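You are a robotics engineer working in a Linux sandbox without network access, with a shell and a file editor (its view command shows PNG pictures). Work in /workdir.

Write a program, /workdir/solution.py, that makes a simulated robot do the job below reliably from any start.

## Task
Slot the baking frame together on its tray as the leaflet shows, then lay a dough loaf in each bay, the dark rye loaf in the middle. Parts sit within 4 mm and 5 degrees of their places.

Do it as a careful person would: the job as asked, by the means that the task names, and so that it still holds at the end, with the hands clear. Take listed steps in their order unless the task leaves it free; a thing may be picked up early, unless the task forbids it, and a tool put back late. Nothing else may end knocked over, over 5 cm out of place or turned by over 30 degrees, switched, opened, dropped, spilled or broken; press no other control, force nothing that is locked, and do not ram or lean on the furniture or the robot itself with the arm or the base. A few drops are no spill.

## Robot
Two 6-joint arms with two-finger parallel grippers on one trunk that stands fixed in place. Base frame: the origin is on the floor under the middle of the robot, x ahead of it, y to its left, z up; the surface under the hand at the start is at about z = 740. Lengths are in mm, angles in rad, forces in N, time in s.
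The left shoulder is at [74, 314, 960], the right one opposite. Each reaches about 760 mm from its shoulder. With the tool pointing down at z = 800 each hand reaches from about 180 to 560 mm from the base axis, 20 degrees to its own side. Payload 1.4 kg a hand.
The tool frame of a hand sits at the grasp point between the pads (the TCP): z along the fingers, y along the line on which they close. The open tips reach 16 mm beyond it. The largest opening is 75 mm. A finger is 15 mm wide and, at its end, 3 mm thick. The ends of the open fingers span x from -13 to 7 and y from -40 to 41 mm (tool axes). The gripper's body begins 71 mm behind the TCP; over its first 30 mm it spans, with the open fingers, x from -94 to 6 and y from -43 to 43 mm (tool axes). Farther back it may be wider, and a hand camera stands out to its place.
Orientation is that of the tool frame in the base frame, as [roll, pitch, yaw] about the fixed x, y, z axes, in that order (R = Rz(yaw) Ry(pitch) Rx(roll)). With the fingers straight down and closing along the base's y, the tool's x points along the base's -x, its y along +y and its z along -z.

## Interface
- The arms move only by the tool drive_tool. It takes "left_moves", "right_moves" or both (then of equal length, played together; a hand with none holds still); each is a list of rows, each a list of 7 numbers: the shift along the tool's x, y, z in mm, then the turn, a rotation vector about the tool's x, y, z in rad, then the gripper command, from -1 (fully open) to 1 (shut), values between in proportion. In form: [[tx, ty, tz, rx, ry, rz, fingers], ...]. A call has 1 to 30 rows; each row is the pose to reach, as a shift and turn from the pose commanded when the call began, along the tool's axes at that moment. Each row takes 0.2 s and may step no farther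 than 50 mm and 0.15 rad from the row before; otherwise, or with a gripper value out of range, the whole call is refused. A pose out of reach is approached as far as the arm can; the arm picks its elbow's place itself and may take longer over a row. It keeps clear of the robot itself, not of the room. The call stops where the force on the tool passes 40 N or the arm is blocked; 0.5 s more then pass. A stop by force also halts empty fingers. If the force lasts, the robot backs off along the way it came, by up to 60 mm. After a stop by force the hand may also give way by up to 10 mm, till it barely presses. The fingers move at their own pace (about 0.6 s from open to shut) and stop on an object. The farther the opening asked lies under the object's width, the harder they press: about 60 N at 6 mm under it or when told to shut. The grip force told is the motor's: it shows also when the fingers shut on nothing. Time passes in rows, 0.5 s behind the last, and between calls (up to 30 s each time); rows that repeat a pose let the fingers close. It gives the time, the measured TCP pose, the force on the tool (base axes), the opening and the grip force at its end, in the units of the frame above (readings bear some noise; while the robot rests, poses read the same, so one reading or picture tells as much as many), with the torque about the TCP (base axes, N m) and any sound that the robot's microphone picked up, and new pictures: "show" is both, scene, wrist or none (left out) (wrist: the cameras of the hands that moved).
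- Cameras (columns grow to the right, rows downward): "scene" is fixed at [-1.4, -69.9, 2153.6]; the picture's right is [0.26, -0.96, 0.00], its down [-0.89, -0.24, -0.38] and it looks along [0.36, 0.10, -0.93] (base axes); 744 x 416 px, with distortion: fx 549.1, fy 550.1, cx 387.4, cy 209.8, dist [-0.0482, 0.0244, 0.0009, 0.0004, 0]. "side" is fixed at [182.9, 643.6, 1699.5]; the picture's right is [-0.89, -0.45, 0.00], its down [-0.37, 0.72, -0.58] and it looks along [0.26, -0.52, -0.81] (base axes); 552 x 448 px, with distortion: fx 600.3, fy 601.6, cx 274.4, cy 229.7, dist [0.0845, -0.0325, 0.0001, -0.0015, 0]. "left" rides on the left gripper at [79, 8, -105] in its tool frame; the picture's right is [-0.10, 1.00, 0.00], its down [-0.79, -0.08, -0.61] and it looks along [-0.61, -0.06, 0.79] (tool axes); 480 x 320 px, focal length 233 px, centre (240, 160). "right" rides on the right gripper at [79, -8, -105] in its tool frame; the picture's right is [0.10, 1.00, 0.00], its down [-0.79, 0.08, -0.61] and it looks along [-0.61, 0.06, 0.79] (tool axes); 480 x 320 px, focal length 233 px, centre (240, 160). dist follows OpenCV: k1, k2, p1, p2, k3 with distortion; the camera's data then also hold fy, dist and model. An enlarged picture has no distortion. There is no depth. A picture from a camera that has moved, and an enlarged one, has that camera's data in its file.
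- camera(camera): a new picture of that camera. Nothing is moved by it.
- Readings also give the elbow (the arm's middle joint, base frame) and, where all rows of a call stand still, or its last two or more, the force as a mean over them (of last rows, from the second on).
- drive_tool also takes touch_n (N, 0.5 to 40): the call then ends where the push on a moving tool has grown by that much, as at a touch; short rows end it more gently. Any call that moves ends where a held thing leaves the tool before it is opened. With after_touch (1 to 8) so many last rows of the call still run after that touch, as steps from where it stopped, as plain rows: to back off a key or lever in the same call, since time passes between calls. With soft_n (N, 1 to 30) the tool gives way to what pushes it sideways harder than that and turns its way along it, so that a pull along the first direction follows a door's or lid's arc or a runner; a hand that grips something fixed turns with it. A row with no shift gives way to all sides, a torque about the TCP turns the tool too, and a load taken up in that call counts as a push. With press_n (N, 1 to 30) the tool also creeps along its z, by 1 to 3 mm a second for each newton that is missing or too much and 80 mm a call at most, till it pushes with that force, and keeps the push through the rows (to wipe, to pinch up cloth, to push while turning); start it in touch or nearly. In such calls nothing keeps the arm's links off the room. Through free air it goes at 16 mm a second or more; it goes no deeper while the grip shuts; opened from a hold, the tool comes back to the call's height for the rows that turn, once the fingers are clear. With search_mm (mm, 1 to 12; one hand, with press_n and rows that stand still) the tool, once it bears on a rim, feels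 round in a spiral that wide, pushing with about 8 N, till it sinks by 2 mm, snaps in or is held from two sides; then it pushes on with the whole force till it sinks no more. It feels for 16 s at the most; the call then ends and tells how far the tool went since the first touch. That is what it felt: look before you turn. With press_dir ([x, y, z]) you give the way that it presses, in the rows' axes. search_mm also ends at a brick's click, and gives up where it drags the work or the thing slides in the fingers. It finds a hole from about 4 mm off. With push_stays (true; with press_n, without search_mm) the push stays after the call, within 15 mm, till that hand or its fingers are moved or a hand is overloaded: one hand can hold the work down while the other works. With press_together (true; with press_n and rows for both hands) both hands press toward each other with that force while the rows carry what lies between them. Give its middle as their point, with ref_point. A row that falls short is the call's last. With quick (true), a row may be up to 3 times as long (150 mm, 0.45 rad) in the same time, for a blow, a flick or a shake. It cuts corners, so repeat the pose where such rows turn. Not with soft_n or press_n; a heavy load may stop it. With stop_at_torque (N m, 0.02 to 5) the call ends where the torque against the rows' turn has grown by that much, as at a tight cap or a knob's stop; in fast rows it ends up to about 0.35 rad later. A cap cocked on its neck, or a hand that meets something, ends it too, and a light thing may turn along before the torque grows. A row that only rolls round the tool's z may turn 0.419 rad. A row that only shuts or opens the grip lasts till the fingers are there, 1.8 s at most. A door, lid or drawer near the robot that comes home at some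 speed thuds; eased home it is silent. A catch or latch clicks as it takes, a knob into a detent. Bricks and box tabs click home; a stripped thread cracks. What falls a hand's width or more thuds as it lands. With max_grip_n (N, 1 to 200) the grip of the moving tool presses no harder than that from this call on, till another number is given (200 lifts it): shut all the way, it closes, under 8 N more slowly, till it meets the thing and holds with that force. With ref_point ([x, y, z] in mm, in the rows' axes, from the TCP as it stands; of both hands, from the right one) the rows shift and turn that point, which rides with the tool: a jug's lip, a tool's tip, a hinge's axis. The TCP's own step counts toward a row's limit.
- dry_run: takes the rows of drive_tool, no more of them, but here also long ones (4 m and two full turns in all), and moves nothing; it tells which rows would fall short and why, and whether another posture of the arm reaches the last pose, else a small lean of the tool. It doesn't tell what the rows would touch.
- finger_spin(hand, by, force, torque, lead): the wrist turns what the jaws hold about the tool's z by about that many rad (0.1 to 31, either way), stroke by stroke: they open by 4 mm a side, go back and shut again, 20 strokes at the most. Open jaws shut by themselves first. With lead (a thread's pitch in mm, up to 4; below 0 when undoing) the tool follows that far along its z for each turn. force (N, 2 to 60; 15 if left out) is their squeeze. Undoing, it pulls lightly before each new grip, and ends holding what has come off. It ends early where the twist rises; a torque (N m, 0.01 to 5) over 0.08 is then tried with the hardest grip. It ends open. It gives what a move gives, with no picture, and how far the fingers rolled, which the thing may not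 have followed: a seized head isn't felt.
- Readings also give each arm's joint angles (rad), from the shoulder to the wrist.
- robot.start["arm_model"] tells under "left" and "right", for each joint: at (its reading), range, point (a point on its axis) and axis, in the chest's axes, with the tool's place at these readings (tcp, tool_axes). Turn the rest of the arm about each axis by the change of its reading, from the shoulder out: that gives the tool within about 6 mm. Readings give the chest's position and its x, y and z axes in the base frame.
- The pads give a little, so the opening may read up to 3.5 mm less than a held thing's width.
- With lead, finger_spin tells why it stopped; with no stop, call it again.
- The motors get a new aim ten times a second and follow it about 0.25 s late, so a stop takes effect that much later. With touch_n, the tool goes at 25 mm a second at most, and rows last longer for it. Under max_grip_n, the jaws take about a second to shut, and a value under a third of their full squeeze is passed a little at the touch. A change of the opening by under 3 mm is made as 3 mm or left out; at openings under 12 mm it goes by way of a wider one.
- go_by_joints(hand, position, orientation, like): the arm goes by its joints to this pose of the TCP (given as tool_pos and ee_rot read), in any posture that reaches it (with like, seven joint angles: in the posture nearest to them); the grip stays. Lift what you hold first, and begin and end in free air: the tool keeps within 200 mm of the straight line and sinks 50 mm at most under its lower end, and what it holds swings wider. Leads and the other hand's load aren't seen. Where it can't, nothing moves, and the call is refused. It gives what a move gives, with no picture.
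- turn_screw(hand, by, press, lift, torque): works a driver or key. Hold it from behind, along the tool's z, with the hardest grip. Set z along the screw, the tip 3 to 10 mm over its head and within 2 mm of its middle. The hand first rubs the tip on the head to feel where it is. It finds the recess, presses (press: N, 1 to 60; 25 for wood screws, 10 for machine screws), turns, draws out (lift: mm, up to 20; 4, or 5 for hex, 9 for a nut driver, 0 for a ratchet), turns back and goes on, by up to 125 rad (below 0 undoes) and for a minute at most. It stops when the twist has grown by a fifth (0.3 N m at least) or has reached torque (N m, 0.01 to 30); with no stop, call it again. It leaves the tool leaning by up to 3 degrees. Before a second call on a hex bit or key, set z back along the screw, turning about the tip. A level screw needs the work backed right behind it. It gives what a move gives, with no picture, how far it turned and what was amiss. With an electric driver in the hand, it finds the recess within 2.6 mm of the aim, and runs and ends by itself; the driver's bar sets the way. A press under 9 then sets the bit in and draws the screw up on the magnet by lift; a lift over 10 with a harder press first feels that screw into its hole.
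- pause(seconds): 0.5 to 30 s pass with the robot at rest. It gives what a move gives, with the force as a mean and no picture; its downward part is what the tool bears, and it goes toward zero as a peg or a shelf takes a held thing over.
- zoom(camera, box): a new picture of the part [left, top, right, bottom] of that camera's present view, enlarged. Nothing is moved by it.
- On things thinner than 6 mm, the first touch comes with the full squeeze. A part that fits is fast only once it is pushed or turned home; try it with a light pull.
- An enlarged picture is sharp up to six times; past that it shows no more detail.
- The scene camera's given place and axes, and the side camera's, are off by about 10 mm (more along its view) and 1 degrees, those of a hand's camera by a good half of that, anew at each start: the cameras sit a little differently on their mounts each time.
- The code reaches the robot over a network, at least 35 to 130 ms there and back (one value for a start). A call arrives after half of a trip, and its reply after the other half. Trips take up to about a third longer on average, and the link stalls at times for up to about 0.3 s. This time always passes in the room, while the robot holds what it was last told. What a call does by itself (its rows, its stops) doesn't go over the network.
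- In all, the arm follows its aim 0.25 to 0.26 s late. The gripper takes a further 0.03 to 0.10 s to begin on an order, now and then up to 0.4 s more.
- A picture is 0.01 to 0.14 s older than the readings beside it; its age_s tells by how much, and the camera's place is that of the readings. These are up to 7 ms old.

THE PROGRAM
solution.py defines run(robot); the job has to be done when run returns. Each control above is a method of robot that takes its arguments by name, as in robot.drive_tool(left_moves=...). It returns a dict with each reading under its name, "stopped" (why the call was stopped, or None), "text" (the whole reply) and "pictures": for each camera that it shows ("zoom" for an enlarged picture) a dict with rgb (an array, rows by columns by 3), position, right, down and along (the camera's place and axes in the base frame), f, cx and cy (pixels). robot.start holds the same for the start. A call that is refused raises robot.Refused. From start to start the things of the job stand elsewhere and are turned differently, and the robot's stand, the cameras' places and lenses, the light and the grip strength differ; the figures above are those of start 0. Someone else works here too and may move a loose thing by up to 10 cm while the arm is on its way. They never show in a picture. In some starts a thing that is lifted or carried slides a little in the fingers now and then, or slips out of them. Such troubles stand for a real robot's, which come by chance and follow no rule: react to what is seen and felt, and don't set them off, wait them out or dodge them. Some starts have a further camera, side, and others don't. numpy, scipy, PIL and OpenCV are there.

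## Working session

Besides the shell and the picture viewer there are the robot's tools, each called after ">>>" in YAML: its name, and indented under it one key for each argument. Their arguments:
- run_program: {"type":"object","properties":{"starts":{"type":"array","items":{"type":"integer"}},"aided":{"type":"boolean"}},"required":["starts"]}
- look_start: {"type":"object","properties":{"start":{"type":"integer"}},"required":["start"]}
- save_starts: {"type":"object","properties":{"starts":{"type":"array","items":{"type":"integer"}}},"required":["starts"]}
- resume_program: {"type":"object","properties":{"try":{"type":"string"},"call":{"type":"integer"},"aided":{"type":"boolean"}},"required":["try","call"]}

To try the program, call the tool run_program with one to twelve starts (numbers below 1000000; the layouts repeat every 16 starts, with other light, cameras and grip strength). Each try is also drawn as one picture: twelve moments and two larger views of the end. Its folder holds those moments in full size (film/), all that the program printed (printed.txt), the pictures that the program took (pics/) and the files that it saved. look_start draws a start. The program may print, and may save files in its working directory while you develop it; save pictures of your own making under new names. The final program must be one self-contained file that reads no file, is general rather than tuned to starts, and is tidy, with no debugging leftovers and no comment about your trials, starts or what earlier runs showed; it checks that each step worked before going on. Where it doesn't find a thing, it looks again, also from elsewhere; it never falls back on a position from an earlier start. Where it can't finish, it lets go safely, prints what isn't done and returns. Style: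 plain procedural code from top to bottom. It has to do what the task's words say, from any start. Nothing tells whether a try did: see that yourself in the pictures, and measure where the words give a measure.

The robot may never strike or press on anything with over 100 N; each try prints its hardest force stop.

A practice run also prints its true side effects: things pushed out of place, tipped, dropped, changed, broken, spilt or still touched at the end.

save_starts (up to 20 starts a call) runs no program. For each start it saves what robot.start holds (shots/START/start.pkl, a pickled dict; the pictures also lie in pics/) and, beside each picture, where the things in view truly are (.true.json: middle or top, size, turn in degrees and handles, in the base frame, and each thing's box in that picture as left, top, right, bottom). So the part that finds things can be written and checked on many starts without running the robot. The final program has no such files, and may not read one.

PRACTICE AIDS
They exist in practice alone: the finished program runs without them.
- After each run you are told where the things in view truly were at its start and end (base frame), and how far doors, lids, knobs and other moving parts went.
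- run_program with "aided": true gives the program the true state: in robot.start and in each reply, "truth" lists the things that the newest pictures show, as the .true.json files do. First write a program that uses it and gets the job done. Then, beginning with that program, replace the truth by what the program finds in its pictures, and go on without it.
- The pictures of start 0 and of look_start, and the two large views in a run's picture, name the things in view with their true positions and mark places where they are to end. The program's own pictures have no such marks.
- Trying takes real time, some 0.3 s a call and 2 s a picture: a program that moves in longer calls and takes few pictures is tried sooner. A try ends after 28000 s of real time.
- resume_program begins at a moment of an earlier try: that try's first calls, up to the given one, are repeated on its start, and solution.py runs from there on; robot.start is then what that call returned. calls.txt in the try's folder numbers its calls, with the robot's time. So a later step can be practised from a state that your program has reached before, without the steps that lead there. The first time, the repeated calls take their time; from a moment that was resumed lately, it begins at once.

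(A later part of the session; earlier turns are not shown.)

>>> resume_program:
  try: "043_start1018"
  call: 327
  aided: true

```text
start 1018: the program ran to its end; ended at 644 s after 0 calls; force stops 0; side effects: frame cross2 is still touched; picture: runs/049_start1018/film.png
truly, at the start (base frame, mm): frame baking tray middle [369.0, -30.0, 748.0], turned -88.0 degrees; long frame side middle [499.0, -71.0, 767.0], turned -90.0 degrees; long frame side middle [539.0, -8.0, 767.0], turned -86.0 degrees; frame cross board middle [426.0, 176.0, 767.0], turned -1.0 degrees; frame cross board middle [383.0, 236.0, 767.0], turned -2.0 degrees; frame cross board middle [316.0, 285.0, 767.0], turned 2.0 degrees; frame cross board middle [398.0, 368.0, 767.0], turned 19.0 degrees; rye dough loaf middle [286.0, -309.0, 771.0], turned 141.0 degrees; white dough loaf middle [419.0, -330.0, 771.0], turned 13.0 degrees; white dough loaf middle [482.0, -445.0, 771.0], turned 102.0 degrees; floured loaf board middle [398.0, -379.0, 746.0], turned -88.0 degrees; baking frame leaflet middle [713.0, -117.0, 873.0], turned -103.0 degrees
truly, at the end (base frame, mm): frame baking tray middle [369.0, -30.0, 748.0], turned -88.0 degrees; long frame side middle [433.0, -29.0, 771.0], turned -88.0 degrees; long frame side middle [306.0, -34.0, 771.0], turned -88.0 degrees; frame cross board middle [373.0, -163.0, 771.0], turned 2.0 degrees; frame cross board middle [368.0, 13.0, 771.0], turned 2.0 degrees; frame cross board middle [370.0, -75.0, 772.0], turned 2.0 degrees; frame cross board middle [365.0, 100.0, 771.0], turned 2.0 degrees; rye dough loaf middle [368.0, -33.0, 763.0], turned -178.0 degrees; white dough loaf middle [366.0, 55.0, 763.0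], turned 2.0 degrees; white dough loaf middle [372.0, -119.0, 763.0], turned -178.0 degrees; floured loaf board middle [398.0, -379.0, 746.0], turned -88.0 degrees; baking frame leaflet middle [713.0, -117.0, 873.0], turned -103.0 degrees
{'right_tool_pos': [367.8, -117.8, 782.7], 'right_ee_rot': [3.117, -0.026, -3.098], 'right_contact_force': [0.1, 0.4, -0.8], 'right_grip_width': 55.4, 'right_grip_force': 0.1}
```

>>> resume_program:
  try: "043_start1018"
  call: 328
  aided: true

```text
start 1018: the program ran to its end; ended at 650 s after 0 calls; force stops 0; side effects: frame cross0 is still touched; frame cross2 is still touched; picture: runs/050_start1018/film.png
truly, at the start (base frame, mm): frame baking tray middle [369.0, -30.0, 748.0], turned -88.0 degrees; long frame side middle [499.0, -71.0, 767.0], turned -90.0 degrees; long frame side middle [539.0, -8.0, 767.0], turned -86.0 degrees; frame cross board middle [426.0, 176.0, 767.0], turned -1.0 degrees; frame cross board middle [383.0, 236.0, 767.0], turned -2.0 degrees; frame cross board middle [316.0, 285.0, 767.0], turned 2.0 degrees; frame cross board middle [398.0, 368.0, 767.0], turned 19.0 degrees; rye dough loaf middle [286.0, -309.0, 771.0], turned 141.0 degrees; white dough loaf middle [419.0, -330.0, 771.0], turned 13.0 degrees; white dough loaf middle [482.0, -445.0, 771.0], turned 102.0 degrees; floured loaf board middle [398.0, -379.0, 746.0], turned -88.0 degrees; baking frame leaflet middle [713.0, -117.0, 873.0], turned -103.0 degrees
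truly, at the end (base frame, mm): frame baking tray middle [369.0, -30.0, 748.0], turned -88.0 degrees; long frame side middle [433.0, -29.0, 771.0], turned -88.0 degrees; long frame side middle [306.0, -33.0, 771.0], turned -88.0 degrees; frame cross board middle [373.0, -163.0, 772.0], turned 2.0 degrees; frame cross board middle [368.0, 13.0, 771.0], turned 2.0 degrees; frame cross board middle [370.0, -75.0, 772.0], turned 2.0 degrees; frame cross board middle [365.0, 101.0, 771.0], turned 2.0 degrees; rye dough loaf middle [368.0, -33.0, 763.0], turned -178.0 degrees; white dough loaf middle [366.0, 55.0, 763.0], turned 2.0 degrees; white dough loaf middle [372.0, -119.0, 763.0], turned -178.0 degrees; floured loaf board middle [398.0, -379.0, 746.0], turned -88.0 degrees; baking frame leaflet middle [713.0, -117.0, 873.0], turned -103.0 degrees
{'right_tool_pos': [368.0, -117.6, 783.2], 'right_ee_rot': [3.119, -0.024, -3.098], 'right_contact_force': [1.6, 0.7, -0.9], 'right_grip_width': 56.0, 'right_grip_force': 0.1}
```

>>> resume_program:
  try: "043_start1018"
  call: 330
  aided: true

```text
start 1018: the program ran to its end; ended at 654 s after 0 calls; force stops 0; side effects: none; picture: runs/051_start1018/film.png
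truly, at the start (base frame, mm): frame baking tray middle [369.0, -30.0, 748.0], turned -88.0 degrees; long frame side middle [499.0, -71.0, 767.0], turned -90.0 degrees; long frame side middle [539.0, -8.0, 767.0], turned -86.0 degrees; frame cross board middle [426.0, 176.0, 767.0], turned -1.0 degrees; frame cross board middle [383.0, 236.0, 767.0], turned -2.0 degrees; frame cross board middle [316.0, 285.0, 767.0], turned 2.0 degrees; frame cross board middle [398.0, 368.0, 767.0], turned 19.0 degrees; rye dough loaf middle [286.0, -309.0, 771.0], turned 141.0 degrees; white dough loaf middle [419.0, -330.0, 771.0], turned 13.0 degrees; white dough loaf middle [482.0, -445.0, 771.0], turned 102.0 degrees; floured loaf board middle [398.0, -379.0, 746.0], turned -88.0 degrees; baking frame leaflet middle [713.0, -117.0, 873.0], turned -103.0 degrees
truly, at the end (base frame, mm): frame baking tray middle [369.0, -30.0, 748.0], turned -88.0 degrees; long frame side middle [433.0, -29.0, 771.0], turned -88.0 degrees; long frame side middle [306.0, -33.0, 771.0], turned -88.0 degrees; frame cross board middle [373.0, -163.0, 771.0], turned 2.0 degrees; frame cross board middle [368.0, 13.0, 771.0], turned 2.0 degrees; frame cross board middle [370.0, -75.0, 772.0], turned 2.0 degrees; frame cross board middle [365.0, 101.0, 771.0], turned 2.0 degrees; rye dough loaf middle [368.0, -33.0, 763.0], turned -178.0 degrees; white dough loaf middle [366.0, 55.0, 763.0], turned 2.0 degrees; white dough loaf middle [372.0, -119.0, 763.0], turned -178.0 degrees; floured loaf board middle [398.0, -379.0, 746.0], turned -88.0 degrees; baking frame leaflet middle [713.0, -117.0, 873.0], turned -103.0 degrees
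{'right_tool_pos': [372.5, -118.4, 846.1], 'right_ee_rot': [3.115, -0.019, -3.094], 'right_contact_force': [-0.8, 1.1, -2.9], 'right_grip_width': 56.2, 'right_grip_force': 0.1}
```

>>> resume_program:
  try: "043_start1018"
  call: 344
  aided: true

```text
start 1018: the program ran to its end; ended at 689 s after 0 calls; force stops 0; side effects: none; picture: runs/052_start1018/film.png
truly, at the start (base frame, mm): frame baking tray middle [369.0, -30.0, 748.0], turned -88.0 degrees; long frame side middle [499.0, -71.0, 767.0], turned -90.0 degrees; long frame side middle [539.0, -8.0, 767.0], turned -86.0 degrees; frame cross board middle [426.0, 176.0, 767.0], turned -1.0 degrees; frame cross board middle [383.0, 236.0, 767.0], turned -2.0 degrees; frame cross board middle [316.0, 285.0, 767.0], turned 2.0 degrees; frame cross board middle [398.0, 368.0, 767.0], turned 19.0 degrees; rye dough loaf middle [286.0, -309.0, 771.0], turned 141.0 degrees; white dough loaf middle [419.0, -330.0, 771.0], turned 13.0 degrees; white dough loaf middle [482.0, -445.0, 771.0], turned 102.0 degrees; floured loaf board middle [398.0, -379.0, 746.0], turned -88.0 degrees; baking frame leaflet middle [713.0, -117.0, 873.0], turned -103.0 degrees
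truly, at the end (base frame, mm): frame baking tray middle [369.0, -30.0, 748.0], turned -88.0 degrees; long frame side middle [433.0, -29.0, 771.0], turned -88.0 degrees; long frame side middle [306.0, -33.0, 771.0], turned -88.0 degrees; frame cross board middle [373.0, -163.0, 771.0], turned 2.0 degrees; frame cross board middle [368.0, 13.0, 771.0], turned 2.0 degrees; frame cross board middle [370.0, -75.0, 772.0], turned 2.0 degrees; frame cross board middle [365.0, 101.0, 771.0], turned 2.0 degrees; rye dough loaf middle [368.0, -33.0, 763.0], turned -178.0 degrees; white dough loaf middle [366.0, 55.0, 763.0], turned 2.0 degrees; white dough loaf middle [372.0, -119.0, 763.0], turned -178.0 degrees; floured loaf board middle [398.0, -379.0, 746.0], turned -88.0 degrees
{'right_tool_pos': [197.4, -550.7, 970.2], 'right_ee_rot': [3.121, 0.014, 2.471], 'right_contact_force': [-2.8, 5.9, -2.6], 'right_grip_width': 75.0, 'right_grip_force': 0.0}
```

```bash
cd /workdir && cat > solution.py <<'E'
def rows(opening, n):
    return [[0.0]*6+[1-2*opening/75]]*n
def run(robot):
    r = robot.drive_tool(right_moves=rows(56, 4)); print(r["right_grip_width"], r["right_grip_force"])
    r = robot.drive_tool(right_moves=(rows(49, 3)+rows(56, 3))*3); print(r["right_grip_width"], r["right_grip_force"], r["stopped"])
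    r = robot.drive_tool(right_moves=[[0,0,-5*k,0,0,0,1-2*56/75] for k in range(1,10)])
E
```

```text
(no output)
```

>>> resume_program:
  try: "043_start1018"
  call: 324
  aided: true

```text
start 1018: the program ran to its end; ended at 651 s after 3 calls; force stops 0; side effects: none; picture: runs/053_start1018/film.png
truly, at the start (base frame, mm): frame baking tray middle [369.0, -30.0, 748.0], turned -88.0 degrees; long frame side middle [499.0, -71.0, 767.0], turned -90.0 degrees; long frame side middle [539.0, -8.0, 767.0], turned -86.0 degrees; frame cross board middle [426.0, 176.0, 767.0], turned -1.0 degrees; frame cross board middle [383.0, 236.0, 767.0], turned -2.0 degrees; frame cross board middle [316.0, 285.0, 767.0], turned 2.0 degrees; frame cross board middle [398.0, 368.0, 767.0], turned 19.0 degrees; rye dough loaf middle [286.0, -309.0, 771.0], turned 141.0 degrees; white dough loaf middle [419.0, -330.0, 771.0], turned 13.0 degrees; white dough loaf middle [482.0, -445.0, 771.0], turned 102.0 degrees; floured loaf board middle [398.0, -379.0, 746.0], turned -88.0 degrees; baking frame leaflet middle [713.0, -117.0, 873.0], turned -103.0 degrees
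truly, at the end (base frame, mm): frame baking tray middle [369.0, -30.0, 748.0], turned -88.0 degrees; long frame side middle [433.0, -29.0, 771.0], turned -88.0 degrees; long frame side middle [306.0, -33.0, 771.0], turned -88.0 degrees; frame cross board middle [373.0, -163.0, 771.0], turned 2.0 degrees; frame cross board middle [368.0, 13.0, 772.0], turned 2.0 degrees; frame cross board middle [370.0, -75.0, 772.0], turned 2.0 degrees; frame cross board middle [365.0, 101.0, 771.0], turned 2.0 degrees; rye dough loaf middle [368.0, -33.0, 763.0], turned -178.0 degrees; white dough loaf middle [366.0, 55.0, 763.0], turned 2.0 degrees; white dough loaf middle [372.0, -119.0, 763.0], turned -178.0 degrees; floured loaf board middle [398.0, -379.0, 746.0], turned -88.0 degrees; baking frame leaflet middle [713.0, -117.0, 873.0], turned -103.0 degrees
55.4 0.1
55.9 0.2 None
```

```bash
cd /workdir && cat > solution.py <<'E'
def rows(opening, n):
    return [[0.0]*6+[1-2*opening/75]]*n
def run(robot):
    for k in range(3):
        r = robot.pause(seconds=10); print(r["right_grip_width"], r["right_grip_force"])
    r = robot.drive_tool(right_moves=rows(70, 5)); print(r["right_grip_width"], r["right_grip_force"])
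    for k in range(3):
        r = robot.drive_tool(right_moves=rows(0, 7), max_grip_n=5.0); print(r["right_grip_width"], r["right_grip_force"])
        r = robot.drive_tool(right_moves=rows(70, 5))
E
grep -l broken runs/*/printed.txt
```

```text
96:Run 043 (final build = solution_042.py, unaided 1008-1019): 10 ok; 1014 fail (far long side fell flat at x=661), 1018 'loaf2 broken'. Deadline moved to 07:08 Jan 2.
```

>>> resume_program:
  try: "043_start1018"
  call: 314
  aided: true

```text
start 1018: the program ran to its end; ended at 671 s after 10 calls; force stops 0; side effects: none; picture: runs/054_start1018/film.png
truly, at the start (base frame, mm): frame baking tray middle [369.0, -30.0, 748.0], turned -88.0 degrees; long frame side middle [499.0, -71.0, 767.0], turned -90.0 degrees; long frame side middle [539.0, -8.0, 767.0], turned -86.0 degrees; frame cross board middle [426.0, 176.0, 767.0], turned -1.0 degrees; frame cross board middle [383.0, 236.0, 767.0], turned -2.0 degrees; frame cross board middle [316.0, 285.0, 767.0], turned 2.0 degrees; frame cross board middle [398.0, 368.0, 767.0], turned 19.0 degrees; rye dough loaf middle [286.0, -309.0, 771.0], turned 141.0 degrees; white dough loaf middle [419.0, -330.0, 771.0], turned 13.0 degrees; white dough loaf middle [482.0, -445.0, 771.0], turned 102.0 degrees; floured loaf board middle [398.0, -379.0, 746.0], turned -88.0 degrees; baking frame leaflet middle [713.0, -117.0, 873.0], turned -103.0 degrees
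truly, at the end (base frame, mm): frame baking tray middle [369.0, -30.0, 748.0], turned -88.0 degrees; long frame side middle [433.0, -31.0, 771.0], turned -88.0 degrees; long frame side middle [306.0, -35.0, 771.0], turned -88.0 degrees; frame cross board middle [373.0, -165.0, 771.0], turned 2.0 degrees; frame cross board middle [368.0, 11.0, 772.0], turned 2.0 degrees; frame cross board middle [370.0, -76.0, 772.0], turned 2.0 degrees; frame cross board middle [365.0, 99.0, 771.0], turned 2.0 degrees; rye dough loaf middle [368.0, -33.0, 763.0], turned -178.0 degrees; white dough loaf middle [366.0, 55.0, 763.0], turned 2.0 degrees; white dough loaf middle [481.0, -445.0, 771.0], turned 102.0 degrees; floured loaf board middle [398.0, -379.0, 746.0], turned -88.0 degrees; baking frame leaflet middle [713.0, -117.0, 873.0], turned -103.0 degrees
43.6 6.6
43.6 6.9
43.6 6.8
69.6 0.0
45.8 3.6
43.0 6.5
43.0 7.1
```

```bash
cd /workdir && cat > solution.py <<'E'
def rows(opening, n):
    return [[0.0]*6+[1-2*opening/75]]*n
def run(robot):
    r = robot.drive_tool(right_moves=rows(70, 5))
    r = robot.drive_tool(right_moves=rows(0, 7), max_grip_n=7.5); print(r["right_grip_width"], r["right_grip_force"])
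    for k in range(3):
        r = robot.pause(seconds=1); print(r["right_grip_width"], r["right_grip_force"])
    r = robot.drive_tool(right_moves=rows(70, 5))
E
```

```text
(no output)
```

>>> resume_program:
  try: "043_start1018"
  call: 314
  aided: true

```text
start 1018: the program ran to its end; ended at 633 s after 6 calls; force stops 0; side effects: none; picture: runs/055_start1018/film.png
truly, at the start (base frame, mm): frame baking tray middle [369.0, -30.0, 748.0], turned -88.0 degrees; long frame side middle [499.0, -71.0, 767.0], turned -90.0 degrees; long frame side middle [539.0, -8.0, 767.0], turned -86.0 degrees; frame cross board middle [426.0, 176.0, 767.0], turned -1.0 degrees; frame cross board middle [383.0, 236.0, 767.0], turned -2.0 degrees; frame cross board middle [316.0, 285.0, 767.0], turned 2.0 degrees; frame cross board middle [398.0, 368.0, 767.0], turned 19.0 degrees; rye dough loaf middle [286.0, -309.0, 771.0], turned 141.0 degrees; white dough loaf middle [419.0, -330.0, 771.0], turned 13.0 degrees; white dough loaf middle [482.0, -445.0, 771.0], turned 102.0 degrees; floured loaf board middle [398.0, -379.0, 746.0], turned -88.0 degrees; baking frame leaflet middle [713.0, -117.0, 873.0], turned -103.0 degrees
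truly, at the end (base frame, mm): frame baking tray middle [369.0, -30.0, 748.0], turned -88.0 degrees; long frame side middle [433.0, -31.0, 771.0], turned -88.0 degrees; long frame side middle [306.0, -35.0, 771.0], turned -88.0 degrees; frame cross board middle [373.0, -165.0, 771.0], turned 2.0 degrees; frame cross board middle [368.0, 11.0, 772.0], turned 2.0 degrees; frame cross board middle [370.0, -76.0, 772.0], turned 2.0 degrees; frame cross board middle [365.0, 99.0, 771.0], turned 2.0 degrees; rye dough loaf middle [368.0, -33.0, 763.0], turned -178.0 degrees; white dough loaf middle [366.0, 55.0, 763.0], turned 2.0 degrees; white dough loaf middle [480.0, -446.0, 771.0], turned 101.0 degrees; floured loaf board middle [398.0, -379.0, 746.0], turned -88.0 degrees; baking frame leaflet middle [713.0, -117.0, 873.0], turned -103.0 degrees
44.2 5.4
44.3 5.4
44.3 5.9
44.3 5.5
```

```bash
cd /workdir && cat > solution.py <<'E'
def rows(opening, n):
    return [[0.0]*6+[1-2*opening/75]]*n
def run(robot):
    r = robot.drive_tool(right_moves=rows(70, 5))
    r = robot.drive_tool(right_moves=rows(39.5, 7), max_grip_n=200); print(r["right_grip_width"], r["right_grip_force"])
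    r = robot.pause(seconds=1); print(r["right_grip_width"], r["right_grip_force"], r["text"][-300:])
    r = robot.drive_tool(right_moves=rows(70, 5))
    r = robot.pause(seconds=1)
E
```

```text
(no output)
```

>>> resume_program:
  try: "043_start1018"
  call: 314
  aided: true

```text
start 1018: the program ran to its end; ended at 631 s after 5 calls; force stops 0; side effects: none; picture: runs/056_start1018/film.png
truly, at the start (base frame, mm): frame baking tray middle [369.0, -30.0, 748.0], turned -88.0 degrees; long frame side middle [499.0, -71.0, 767.0], turned -90.0 degrees; long frame side middle [539.0, -8.0, 767.0], turned -86.0 degrees; frame cross board middle [426.0, 176.0, 767.0], turned -1.0 degrees; frame cross board middle [383.0, 236.0, 767.0], turned -2.0 degrees; frame cross board middle [316.0, 285.0, 767.0], turned 2.0 degrees; frame cross board middle [398.0, 368.0, 767.0], turned 19.0 degrees; rye dough loaf middle [286.0, -309.0, 771.0], turned 141.0 degrees; white dough loaf middle [419.0, -330.0, 771.0], turned 13.0 degrees; white dough loaf middle [482.0, -445.0, 771.0], turned 102.0 degrees; floured loaf board middle [398.0, -379.0, 746.0], turned -88.0 degrees; baking frame leaflet middle [713.0, -117.0, 873.0], turned -103.0 degrees
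truly, at the end (base frame, mm): frame baking tray middle [369.0, -30.0, 748.0], turned -88.0 degrees; long frame side middle [433.0, -31.0, 771.0], turned -88.0 degrees; long frame side middle [306.0, -35.0, 771.0], turned -88.0 degrees; frame cross board middle [373.0, -165.0, 771.0], turned 2.0 degrees; frame cross board middle [368.0, 11.0, 772.0], turned 2.0 degrees; frame cross board middle [370.0, -76.0, 772.0], turned 2.0 degrees; frame cross board middle [365.0, 99.0, 771.0], turned 2.0 degrees; rye dough loaf middle [368.0, -33.0, 763.0], turned -178.0 degrees; white dough loaf middle [366.0, 55.0, 763.0], turned 2.0 degrees; white dough loaf middle [481.0, -445.0, 771.0], turned 102.0 degrees; floured loaf board middle [397.0, -379.0, 746.0], turned -88.0 degrees; baking frame leaflet middle [713.0, -117.0, 873.0], turned -103.0 degrees
41.2 10.0
41.2 9.9 , -2.57, 3.16]
right_ft_torque: [0.08, 0.1, 0.06]
right_grip_width: 41.2
right_grip_force: 9.9
right_joint angles: [-0.421, 0.963, 0.0, 1.251, 0.929, 1.545, 0.946]
right_elbow: [275.9, -397.0, 1111.1]
chest position: [-0.1, -0.0, 959.9]
chest axes: [[1.0, 0.0, 0.0], [0.0, 1.0, 0.0], [0.0, 0.0, 1.0]]
```

```bash
cd /workdir && sed -i 's/rows(39.5, 7)/rows(36, 7)/; s/, r\["text"\]\[-300:\]//' solution.py
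```

```text
(no output)
```

>>> resume_program:
  try: "043_start1018"
  call: 314
  aided: true

```text
start 1018: the program ran to its end; ended at 630 s after 5 calls; force stops 0; side effects: frame loaf2 broken; picture: runs/057_start1018/film.png
truly, at the start (base frame, mm): frame baking tray middle [369.0, -30.0, 748.0], turned -88.0 degrees; long frame side middle [499.0, -71.0, 767.0], turned -90.0 degrees; long frame side middle [539.0, -8.0, 767.0], turned -86.0 degrees; frame cross board middle [426.0, 176.0, 767.0], turned -1.0 degrees; frame cross board middle [383.0, 236.0, 767.0], turned -2.0 degrees; frame cross board middle [316.0, 285.0, 767.0], turned 2.0 degrees; frame cross board middle [398.0, 368.0, 767.0], turned 19.0 degrees; rye dough loaf middle [286.0, -309.0, 771.0], turned 141.0 degrees; white dough loaf middle [419.0, -330.0, 771.0], turned 13.0 degrees; white dough loaf middle [482.0, -445.0, 771.0], turned 102.0 degrees; floured loaf board middle [398.0, -379.0, 746.0], turned -88.0 degrees; baking frame leaflet middle [713.0, -117.0, 873.0], turned -103.0 degrees
truly, at the end (base frame, mm): frame baking tray middle [369.0, -30.0, 748.0], turned -88.0 degrees; long frame side middle [433.0, -31.0, 771.0], turned -88.0 degrees; long frame side middle [306.0, -35.0, 771.0], turned -88.0 degrees; frame cross board middle [373.0, -165.0, 771.0], turned 2.0 degrees; frame cross board middle [368.0, 11.0, 772.0], turned 2.0 degrees; frame cross board middle [370.0, -76.0, 772.0], turned 2.0 degrees; frame cross board middle [365.0, 99.0, 771.0], turned 2.0 degrees; rye dough loaf middle [368.0, -33.0, 763.0], turned -178.0 degrees; white dough loaf middle [366.0, 55.0, 763.0], turned 2.0 degrees; white dough loaf middle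 [481.0, -446.0, 771.0], turned 102.0 degrees; floured loaf board middle [398.0, -379.0, 746.0], turned -88.0 degrees; baking frame leaflet middle [713.0, -117.0, 873.0], turned -103.0 degrees
37.7 12.4
37.7 12.3
```

```bash
cd /workdir && tail -6 runs/057_start1018/calls.txt; cat > solution.py <<'E'
def run(robot):
    s = robot.start
    print({k: v for k, v in s.items() if k.startswith("right_") and k[6:9] in ("too", "con", "gri")})
E
```

```text
314 621.3 s drive_tool
315 623.1 s drive_tool
316 625.3 s drive_tool
317 626.9 s pause
318 628.7 s drive_tool
319 630.2 s pause
```

```bash
cd /workdir && paste runs/043_start1018/calls.txt runs/052_start1018/calls.txt | awk '{d=$6-$2; if ((d-p)>0.15 || (p-d)>0.15) print $1,$2,$4,$6,d; p=d}'; paste runs/043_start1014/calls.txt runs/045_start1014/calls.txt | head -60| awk '{d=$6-$2; if ((d-p)>0.15 || (p-d)>0.15) print $1,$2,$4,$6,d; p=d}'
```

```text
330 650.4 drive_tool 654.3 3.9
```

```bash
cd /workdir && cp solution_042.py solution.py; python - <<'E'
import pickle,glob,numpy as np,collections
out=[]
for f in sorted(glob.glob('runs/0[34]*/log.pkl')):
    if f[5:8]<'032': continue
    try: M,L=pickle.load(open(f,'rb'))
    except Exception as e: print(f,e);continue
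    T={int(l.split()[0]):float(l.split()[1]) for l in open(f.replace('log.pkl','calls.txt'))}
    last={}
    for m in M:
        p=last.get(m['h'])
        if p is not None and p['w']>47 and 30<m['w']<49 and m['c']!=p['c']: out.append((f[5:-8],m['c'],p['w'],m['w'],T.get(m['c'],0)-T.get(m['c']-1,0)))
        last[m['h']]=m
w=np.array([o[3] for o in out]);print(len(w));print(sorted(collections.Counter(np.round(w*2)/2).items()))
for o in sorted(out,key=lambda o:o[3])[:14]: print(o)
E
```

```text
287
[(np.float64(31.0), 1), (np.float64(31.5), 1), (np.float64(32.0), 1), (np.float64(32.5), 5), (np.float64(33.0), 8), (np.float64(34.0), 1), (np.float64(35.5), 1), (np.float64(37.0), 8), (np.float64(38.5), 1), (np.float64(39.0), 1), (np.float64(39.5), 3), (np.float64(40.0), 1), (np.float64(40.5), 1), (np.float64(41.0), 6), (np.float64(41.5), 3), (np.float64(42.0), 8), (np.float64(42.5), 4), (np.float64(43.0), 19), (np.float64(43.5), 50), (np.float64(44.0), 29), (np.float64(44.5), 21), (np.float64(45.0), 23), (np.float64(45.5), 23), (np.float64(46.0), 10), (np.float64(46.5), 25), (np.float64(47.0), 22), (np.float64(48.0), 3), (np.float64(48.5), 6), (np.float64(49.0), 2)]
('041_start176', 635, 56.8, 31.1, 5.400000000000091)
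('041_start176', 831, 55.7, 31.7, 5.2000000000000455)
('032_start172', 924, 55.4, 32.0, 6.099999999999909)
('041_start177', 72, 75.0, 32.4, 6.699999999999989)
('035_start178', 35, 75.0, 32.6, 5.400000000000006)
('032_start143', 439, 57.4, 32.7, 6.2000000000000455)
('032_start162', 64, 75.1, 32.7, 12.299999999999983)
('032_start166', 35, 75.1, 32.7, 7.700000000000003)
('032_start162', 34, 75.1, 32.9, 5.099999999999994)
('032_start175', 35, 75.0, 32.9, 5.200000000000003)
('041_start182', 36, 75.0, 32.9, 8.299999999999997)
('032_start143', 37, 74.9, 33.1, 5.400000000000006)
('034_start2', 34, 75.0, 33.1, 5.6000000000000085)
('041_start191', 37, 75.0, 33.1, 5.900000000000006)
```

```bash
cd /workdir && python - <<'E'
import pickle,glob,numpy as np,collections,re
out=[]
for f in sorted(glob.glob('runs/0[34]*/log.pkl')):
    if f[5:8]<'032': continue
    M,L=pickle.load(open(f,'rb'))
    T={int(l.split()[0]):float(l.split()[1]) for l in open(f.replace('log.pkl','calls.txt'))}
    txt=open(f.replace('log.pkl','log.txt')).read().splitlines()
    gm=[(int(l.split()[0][1:]),[k for k in txt[:i] if '==' in k][-1:]) for i,l in enumerate(txt) if 'grip miss' in l]
    for c,h in gm:
        ms=[m for m in M if c<m['c']<=c+4];p=[m for m in M if m['c']<=c][-1]
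        if not ms or p['w']<55 or p['w']>72: continue
        ws=[m['w'] for m in ms]
        k=next((i for i,w in enumerate(ws) if w<47.5),None)
        if k is None or ws[k]<20: continue
        out.append((f[5:-8],ms[k]['c'],p['w'],ws[k],round(T.get(ms[k]['c'],0)-T.get(ms[k]['c']-1,0),1),ws[k+1:k+3],h and h[0][:40]))
w=np.array([o[3] for o in out]);print(len(w));print([(float(a),b) for a,b in sorted(collections.Counter(np.round(w*2)/2).items())])
for o in sorted(out,key=lambda o:o[3])[:24]: print(o)
E
```

```text
198
[(38.5, 1), (39.0, 1), (39.5, 1), (40.0, 1), (41.0, 3), (41.5, 1), (42.0, 7), (42.5, 1), (43.0, 18), (43.5, 45), (44.0, 25), (44.5, 19), (45.0, 22), (45.5, 23), (46.0, 8), (46.5, 14), (47.0, 8)]
('033_start10', 155, 60.0, 38.4, 2.7, [39.1], 'c142 == LEAN (42,(50,-2),5) R23(u5 t8 l-')
('032_start172', 581, 59.8, 38.8, 3.2, [12.9, 28.6], 'c571 == detour R15(u8 t24 l36) (540.0 -4')
('033_start14', 388, 59.1, 39.3, 2.5, [39.5], 'c372 == LEAN (42,(50,-2),5) R26(u3 t-0 l')
('032_start172', 500, 59.8, 40.1, 2.8, [24.1, 28.6], 'c487 == detour R11(u5 t8 l36) (540.0 -41')
('033_start10', 230, 58.7, 41.2, 2.3, [41.4], 'c217 == LEAN (36,(50,-2),5) R12(u6 t16 l')
('033_start14', 55, 59.9, 41.2, 2.2, [41.2], 'c40 == LEAN (36,(50,-2),5) R12(u-0 t8 l-')
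('041_start189', 539, 60.0, 41.2, 2.4, [41.6], 'c523 == detour R12(u1 t0 l-30) (480.0 -3')
('033_start14', 179, 58.9, 41.4, 2.6, [41.6], 'c163 == LEAN (42,(50,-2),5) R25(u5 t8 l-')
('032_start172', 542, 58.8, 41.8, 2.8, [15.6, 28.6], 'c528 == detour R12(u5 t8 l-36) (540.0 -4')
('032_start169', 448, 60.2, 41.9, 3.0, [19.6, 19.6], 'c434 == detour L13(u1 t-8 l-36) (420.0 3')
('033_start14', 300, 60.2, 42.0, 2.4, [42.0], 'c287 == LEAN (36,(50,-2),3.5) R14(u5 t8 ')
('033_start10', 338, 60.3, 42.1, 2.0, [42.3], 'c320 == LEAN (42,(50,-2),5) R24(u3 t-0 l')
('033_start10', 377, 59.8, 42.1, 2.2, [42.1], 'c364 == LEAN (42,(47,-4),3.5) R22(u3 t-0')
('044_start1014', 443, 60.5, 42.1, 3.2, [42.1, 42.1], 'c427 == detour R7(u-1 t-16 l-12) (510.0 ')
('037_start172', 109, 59.2, 42.2, 2.2, [16.3, 75.1], 'c94 == detour R25(u-5 t-8 l24) (540.0 -4')
('040_start204', 165, 60.0, 42.3, 2.8, [42.3, 42.3], 'c151 == detour R13(u11 t45 l-12) (540.0 ')
('032_start160', 354, 69.7, 42.8, 3.4, [42.8, 42.8], 'c341 == white 88.0 L0(u5 t8)')
('033_start10', 51, 60.0, 42.8, 2.1, [42.8], 'c38 == LEAN (36,(50,-2),5) R9(u3 t0 l-36')
('037_start172', 142, 58.5, 42.8, 2.6, [16.0, 75.1], 'c128 == back R25(u3 t8 l-30)')
('037_start172', 187, 58.8, 42.8, 2.2, [42.8], 'c171 == detour R22(u0 t-0 l36) (540.0 -4')
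('037_start143', 136, 69.5, 42.9, 3.3, [42.9], 'c126 == back R4(u11 t39)')
('044_start1014', 396, 69.8, 42.9, 3.6, [42.9, 42.9], 'c386 == rye 0.0 R0(u5 t8)')
('041_start176', 501, 70.0, 43.0, 3.4, [43.0, 43.0], 'c489 == white -88.0 R0(u5 t8)')
('041_start177', 308, 69.6, 43.0, 3.7, [43.0, 43.0], 'c299 == white 88.0 R0(u3 t-0)')
```

```bash
cd /workdir && cat > solution.py <<'E'
def rows(opening, n):
    return [[0.0]*6+[1-2*opening/75]]*n
def run(robot):
    out=[]
    for k in range(90):
        t = robot.drive_tool(right_moves=rows(70, 4))["time_s"]
        r = robot.drive_tool(right_moves=rows(0, 7), max_grip_n=5.0)
        out.append("%.1f/%.1f/%.1f" % (r["right_grip_width"], r["right_grip_force"], r["time_s"]-t))
    print(" ".join(out))
    robot.drive_tool(right_moves=rows(70, 4))
E
```

```text
(no output)
```

>>> resume_program:
  try: "043_start1018"
  call: 314
  aided: true

```text
start 1018: the program ran to its end; ended at 1086 s after 181 calls; force stops 0; side effects: none; picture: runs/058_start1018/film.png
truly, at the start (base frame, mm): frame baking tray middle [369.0, -30.0, 748.0], turned -88.0 degrees; long frame side middle [499.0, -71.0, 767.0], turned -90.0 degrees; long frame side middle [539.0, -8.0, 767.0], turned -86.0 degrees; frame cross board middle [426.0, 176.0, 767.0], turned -1.0 degrees; frame cross board middle [383.0, 236.0, 767.0], turned -2.0 degrees; frame cross board middle [316.0, 285.0, 767.0], turned 2.0 degrees; frame cross board middle [398.0, 368.0, 767.0], turned 19.0 degrees; rye dough loaf middle [286.0, -309.0, 771.0], turned 141.0 degrees; white dough loaf middle [419.0, -330.0, 771.0], turned 13.0 degrees; white dough loaf middle [482.0, -445.0, 771.0], turned 102.0 degrees; floured loaf board middle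 [398.0, -379.0, 746.0], turned -88.0 degrees; baking frame leaflet middle [713.0, -117.0, 873.0], turned -103.0 degrees
truly, at the end (base frame, mm): frame baking tray middle [369.0, -30.0, 748.0], turned -88.0 degrees; long frame side middle [433.0, -31.0, 771.0], turned -88.0 degrees; long frame side middle [306.0, -35.0, 771.0], turned -88.0 degrees; frame cross board middle [373.0, -165.0, 771.0], turned 2.0 degrees; frame cross board middle [368.0, 11.0, 772.0], turned 2.0 degrees; frame cross board middle [370.0, -76.0, 772.0], turned 2.0 degrees; frame cross board middle [365.0, 99.0, 771.0], turned 2.0 degrees; rye dough loaf middle [368.0, -33.0, 763.0], turned -178.0 degrees; white dough loaf middle [366.0, 55.0, 763.0], turned 2.0 degrees; white dough loaf middle [481.0, -447.0, 771.0], turned 100.0 degrees; floured loaf board middle [398.0, -379.0, 746.0], turned -88.0 degrees; baking frame leaflet middle [713.0, -117.0, 873.0], turned -103.0 degrees
45.8/3.7/3.4 43.0/6.7/3.4 43.0/6.9/3.4 43.4/6.2/3.6 45.8/3.5/3.2 41.2/9.4/3.9 43.1/6.1/3.4 43.0/6.0/3.4 43.0/6.1/3.4 43.0/6.2/3.4 43.0/6.1/3.4 43.0/6.8/3.6 43.0/6.6/3.6 43.0/6.5/3.4 43.0/6.1/3.5 43.0/6.1/3.4 43.0/6.4/3.4 43.0/6.3/3.4 43.0/6.3/3.6 43.0/6.3/3.4 43.0/6.4/3.6 43.0/6.1/3.6 43.0/6.3/3.4 43.0/6.2/3.5 43.0/6.7/3.6 43.0/6.1/3.6 43.6/5.5/3.6 43.0/6.7/3.4 43.0/6.9/3.4 43.0/5.8/3.4 43.0/6.5/3.4 43.0/6.6/3.5 43.0/6.6/3.5 43.0/6.3/3.4 43.0/6.2/3.6 43.0/6.4/3.6 43.0/6.2/3.4 43.0/6.6/3.6 43.0/6.3/3.6 43.0/6.6/3.4 43.0/6.2/3.4 43.0/6.1/3.4 43.0/6.6/3.4 43.0/6.7/3.4 43.0/6.2/3.4 43.0/5.6/3.6 43.0/6.2/3.4 43.0/6.8/3.4 43.0/6.6/3.4 43.0/6.1/3.4 43.0/6.4/3.4 43.0/6.3/3.4 43.0/6.1/3.4 43.1/6.6/3.6 43.0/6.4/3.6 43.0/6.5/3.6 43.0/6.4/3.4 43.0/6.2/3.4 43.0/5.9/3.4 43.0/6.3/3.4 43.1/6.1/3.6 43.0/6.3/3.4 43.0/5.9/3.5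 43.0/5.7/3.4 43.0/6.2/3.6 43.1/6.5/3.6 43.1/6.3/3.4 43.1/6.4/3.4 43.1/6.1/3.4 43.2/6.2/3.4 43.8/5.8/3.2 43.6/6.0/3.6 42.8/6.4/3.5 43.4/2.0/4.1 42.2/13.9/3.9 43.0/6.4/4.0 43.8/5.8/3.7 40.9/10.0/4.1 42.5/6.3/3.4 43.9/4.0/3.7 42.5/5.3/3.6 42.2/5.4/3.6 42.8/5.4/3.4 42.5/5.9/3.4 43.9/4.4/3.6 42.5/5.4/3.6 42.2/5.8/3.4 40.6/8.8/4.2 43.9/4.6/3.6 42.5/6.0/3.6
```

```bash
cd /workdir; cat > solution.py <<'E'
def rows(*ws):
    return [[0.0]*6+[1-2*w/75] for w in ws]
def run(robot):
    def go(*ws, **k):
        global T
        r = robot.drive_tool(right_moves=rows(*ws), **k); d = r["time_s"]-T; T = r["time_s"]
        return "%.1f/%.1f/%.1f" % (r["right_grip_width"], r["right_grip_force"], d) + ("!" if r["stopped"] else "")
    global T
    T = 0
    for name, lim, target in (("A5", 5.0, 42.5), ("A200", 200, 42.5), ("A5", 5.0, 41.0)):
        out = []
        for k in range(8):
            go(70, 70, 70, 70)
            out.append(go(62, 55, 50, 46, target, target, target, max_grip_n=lim))
        print(name, target, " ".join(out))
    for target in (43.5, 46):
        out = []
        for k in range(22):
            go(70, 70, 70, 70)
            out.append(go(62, 55, 50, target, target, target, max_grip_n=5.0) + ">" + go(0, 0, 0, max_grip_n=5.0))
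        print("B", target, " ".join(out))
    go(70, 70, 70, 70)
E
```

```text
(no output)
```

>>> resume_program:
  try: "043_start1018"
  call: 314
  aided: true

```text
start 1018: the program ran to its end; ended at 989 s after 181 calls; force stops 0; side effects: frame loaf2 broken; picture: runs/059_start1018/film.png
truly, at the start (base frame, mm): frame baking tray middle [369.0, -30.0, 748.0], turned -88.0 degrees; long frame side middle [499.0, -71.0, 767.0], turned -90.0 degrees; long frame side middle [539.0, -8.0, 767.0], turned -86.0 degrees; frame cross board middle [426.0, 176.0, 767.0], turned -1.0 degrees; frame cross board middle [383.0, 236.0, 767.0], turned -2.0 degrees; frame cross board middle [316.0, 285.0, 767.0], turned 2.0 degrees; frame cross board middle [398.0, 368.0, 767.0], turned 19.0 degrees; rye dough loaf middle [286.0, -309.0, 771.0], turned 141.0 degrees; white dough loaf middle [419.0, -330.0, 771.0], turned 13.0 degrees; white dough loaf middle [482.0, -445.0, 771.0], turned 102.0 degrees; floured loaf board middle [398.0, -379.0, 746.0], turned -88.0 degrees; baking frame leaflet middle [713.0, -117.0, 873.0], turned -103.0 degrees
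truly, at the end (base frame, mm): frame baking tray middle [369.0, -30.0, 748.0], turned -88.0 degrees; long frame side middle [433.0, -31.0, 771.0], turned -88.0 degrees; long frame side middle [306.0, -35.0, 771.0], turned -88.0 degrees; frame cross board middle [373.0, -165.0, 771.0], turned 2.0 degrees; frame cross board middle [368.0, 11.0, 772.0], turned 2.0 degrees; frame cross board middle [370.0, -76.0, 772.0], turned 2.0 degrees; frame cross board middle [365.0, 99.0, 771.0], turned 2.0 degrees; rye dough loaf middle [368.0, -33.0, 763.0], turned -178.0 degrees; white dough loaf middle [366.0, 55.0, 763.0], turned 2.0 degrees; white dough loaf middle [481.0, -445.0, 771.0], turned 102.0 degrees; floured loaf board middle [398.0, -379.0, 746.0], turned -88.0 degrees; baking frame leaflet middle [713.0, -117.0, 873.0], turned -103.0 degrees
A5 42.5 45.8/3.7/3.0 43.0/6.1/3.2 43.0/6.6/3.3 43.0/7.1/3.6 43.4/6.4/3.0 45.8/4.0/3.0 43.7/6.2/3.2 43.0/7.7/3.3
A200 42.5 42.6/8.1/2.0! 43.2/7.3/2.2 42.6/7.9/2.0! 43.2/6.9/2.2 42.7/8.1/2.0! 43.2/6.7/2.2 42.7/7.6/2.0! 42.5/8.1/2.0!
A5 41.0 43.6/6.3/3.0 43.7/6.4/2.8 43.1/6.7/3.3 43.4/6.2/3.0 45.8/3.8/3.0 43.0/7.2/3.5 43.4/6.1/3.0 45.8/2.8/2.8
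B 43.5 43.2/0.1/3.2!>37.9/7.9/2.2 42.6/2.1/3.0>38.3/7.4/1.2 43.7/1.4/2.6>42.2/2.6/1.2 43.0/1.9/2.8>39.6/5.2/1.6 42.2/2.1/2.8>38.2/7.3/1.4 42.8/2.5/2.8>39.7/5.2/1.6 42.4/2.7/2.7>38.6/6.7/1.5 42.4/3.5/3.0>38.3/7.2/1.2 43.1/1.6/2.8>39.4/5.7/1.7 43.0/2.2/3.0>38.9/6.5/1.4 43.4/1.3/2.7!>40.1/4.3/1.2 42.7/2.0/2.8>38.0/8.6/1.7 43.4/1.0/2.7!>38.5/7.7/1.7 42.2/3.0/3.0>38.4/7.5/1.2 43.0/2.0/3.0>38.4/7.6/1.7 43.0/2.4/2.8>38.2/8.5/2.1 42.8/2.1/2.8>38.4/8.1/1.7 43.7/1.4/2.8!>39.2/6.6/1.2 42.8/1.7/2.8>38.0/8.7/1.8 42.6/2.3/3.0>37.8/9.3/1.7 42.6/2.6/2.8>38.2/8.8/2.2 42.8/2.5/2.7>36.8/2.8/2.0
B 46 45.7/0.9/2.4>40.6/3.5/1.2 44.8/1.4/2.6>40.0/4.5/1.2 45.2/1.3/2.6>38.0/8.1/2.1 45.2/0.7/2.6>38.2/8.4/2.2 45.2/0.6/2.6>40.2/4.2/1.4 46.3/1.1/2.6>41.3/3.3/1.6 45.5/0.8/2.6>41.2/2.7/2.0 45.4/1.0/2.6>40.6/4.1/1.6 44.8/0.2/2.6>39.8/5.1/1.2 45.0/0.6/2.6>40.2/4.2/1.4 45.4/0.9/2.6>40.3/4.8/1.5 45.4/0.5/2.6>40.3/4.6/1.2 46.3/0.0/2.6>39.2/6.0/1.4 45.4/1.0/2.6>40.0/4.5/2.1 45.1/0.3/2.6>38.5/7.7/1.9 45.6/1.0/2.7>40.6/4.0/1.4 45.6/0.7/2.6>40.6/4.1/1.2 44.8/1.1/2.6>41.3/3.6/1.6 45.4/0.7/2.6>37.9/8.4/2.2 45.0/0.1/2.6>40.0/4.9/1.2 45.1/0.6/2.6>40.8/3.8/1.2 44.9/0.7/2.6>40.1/4.7/1.2
```

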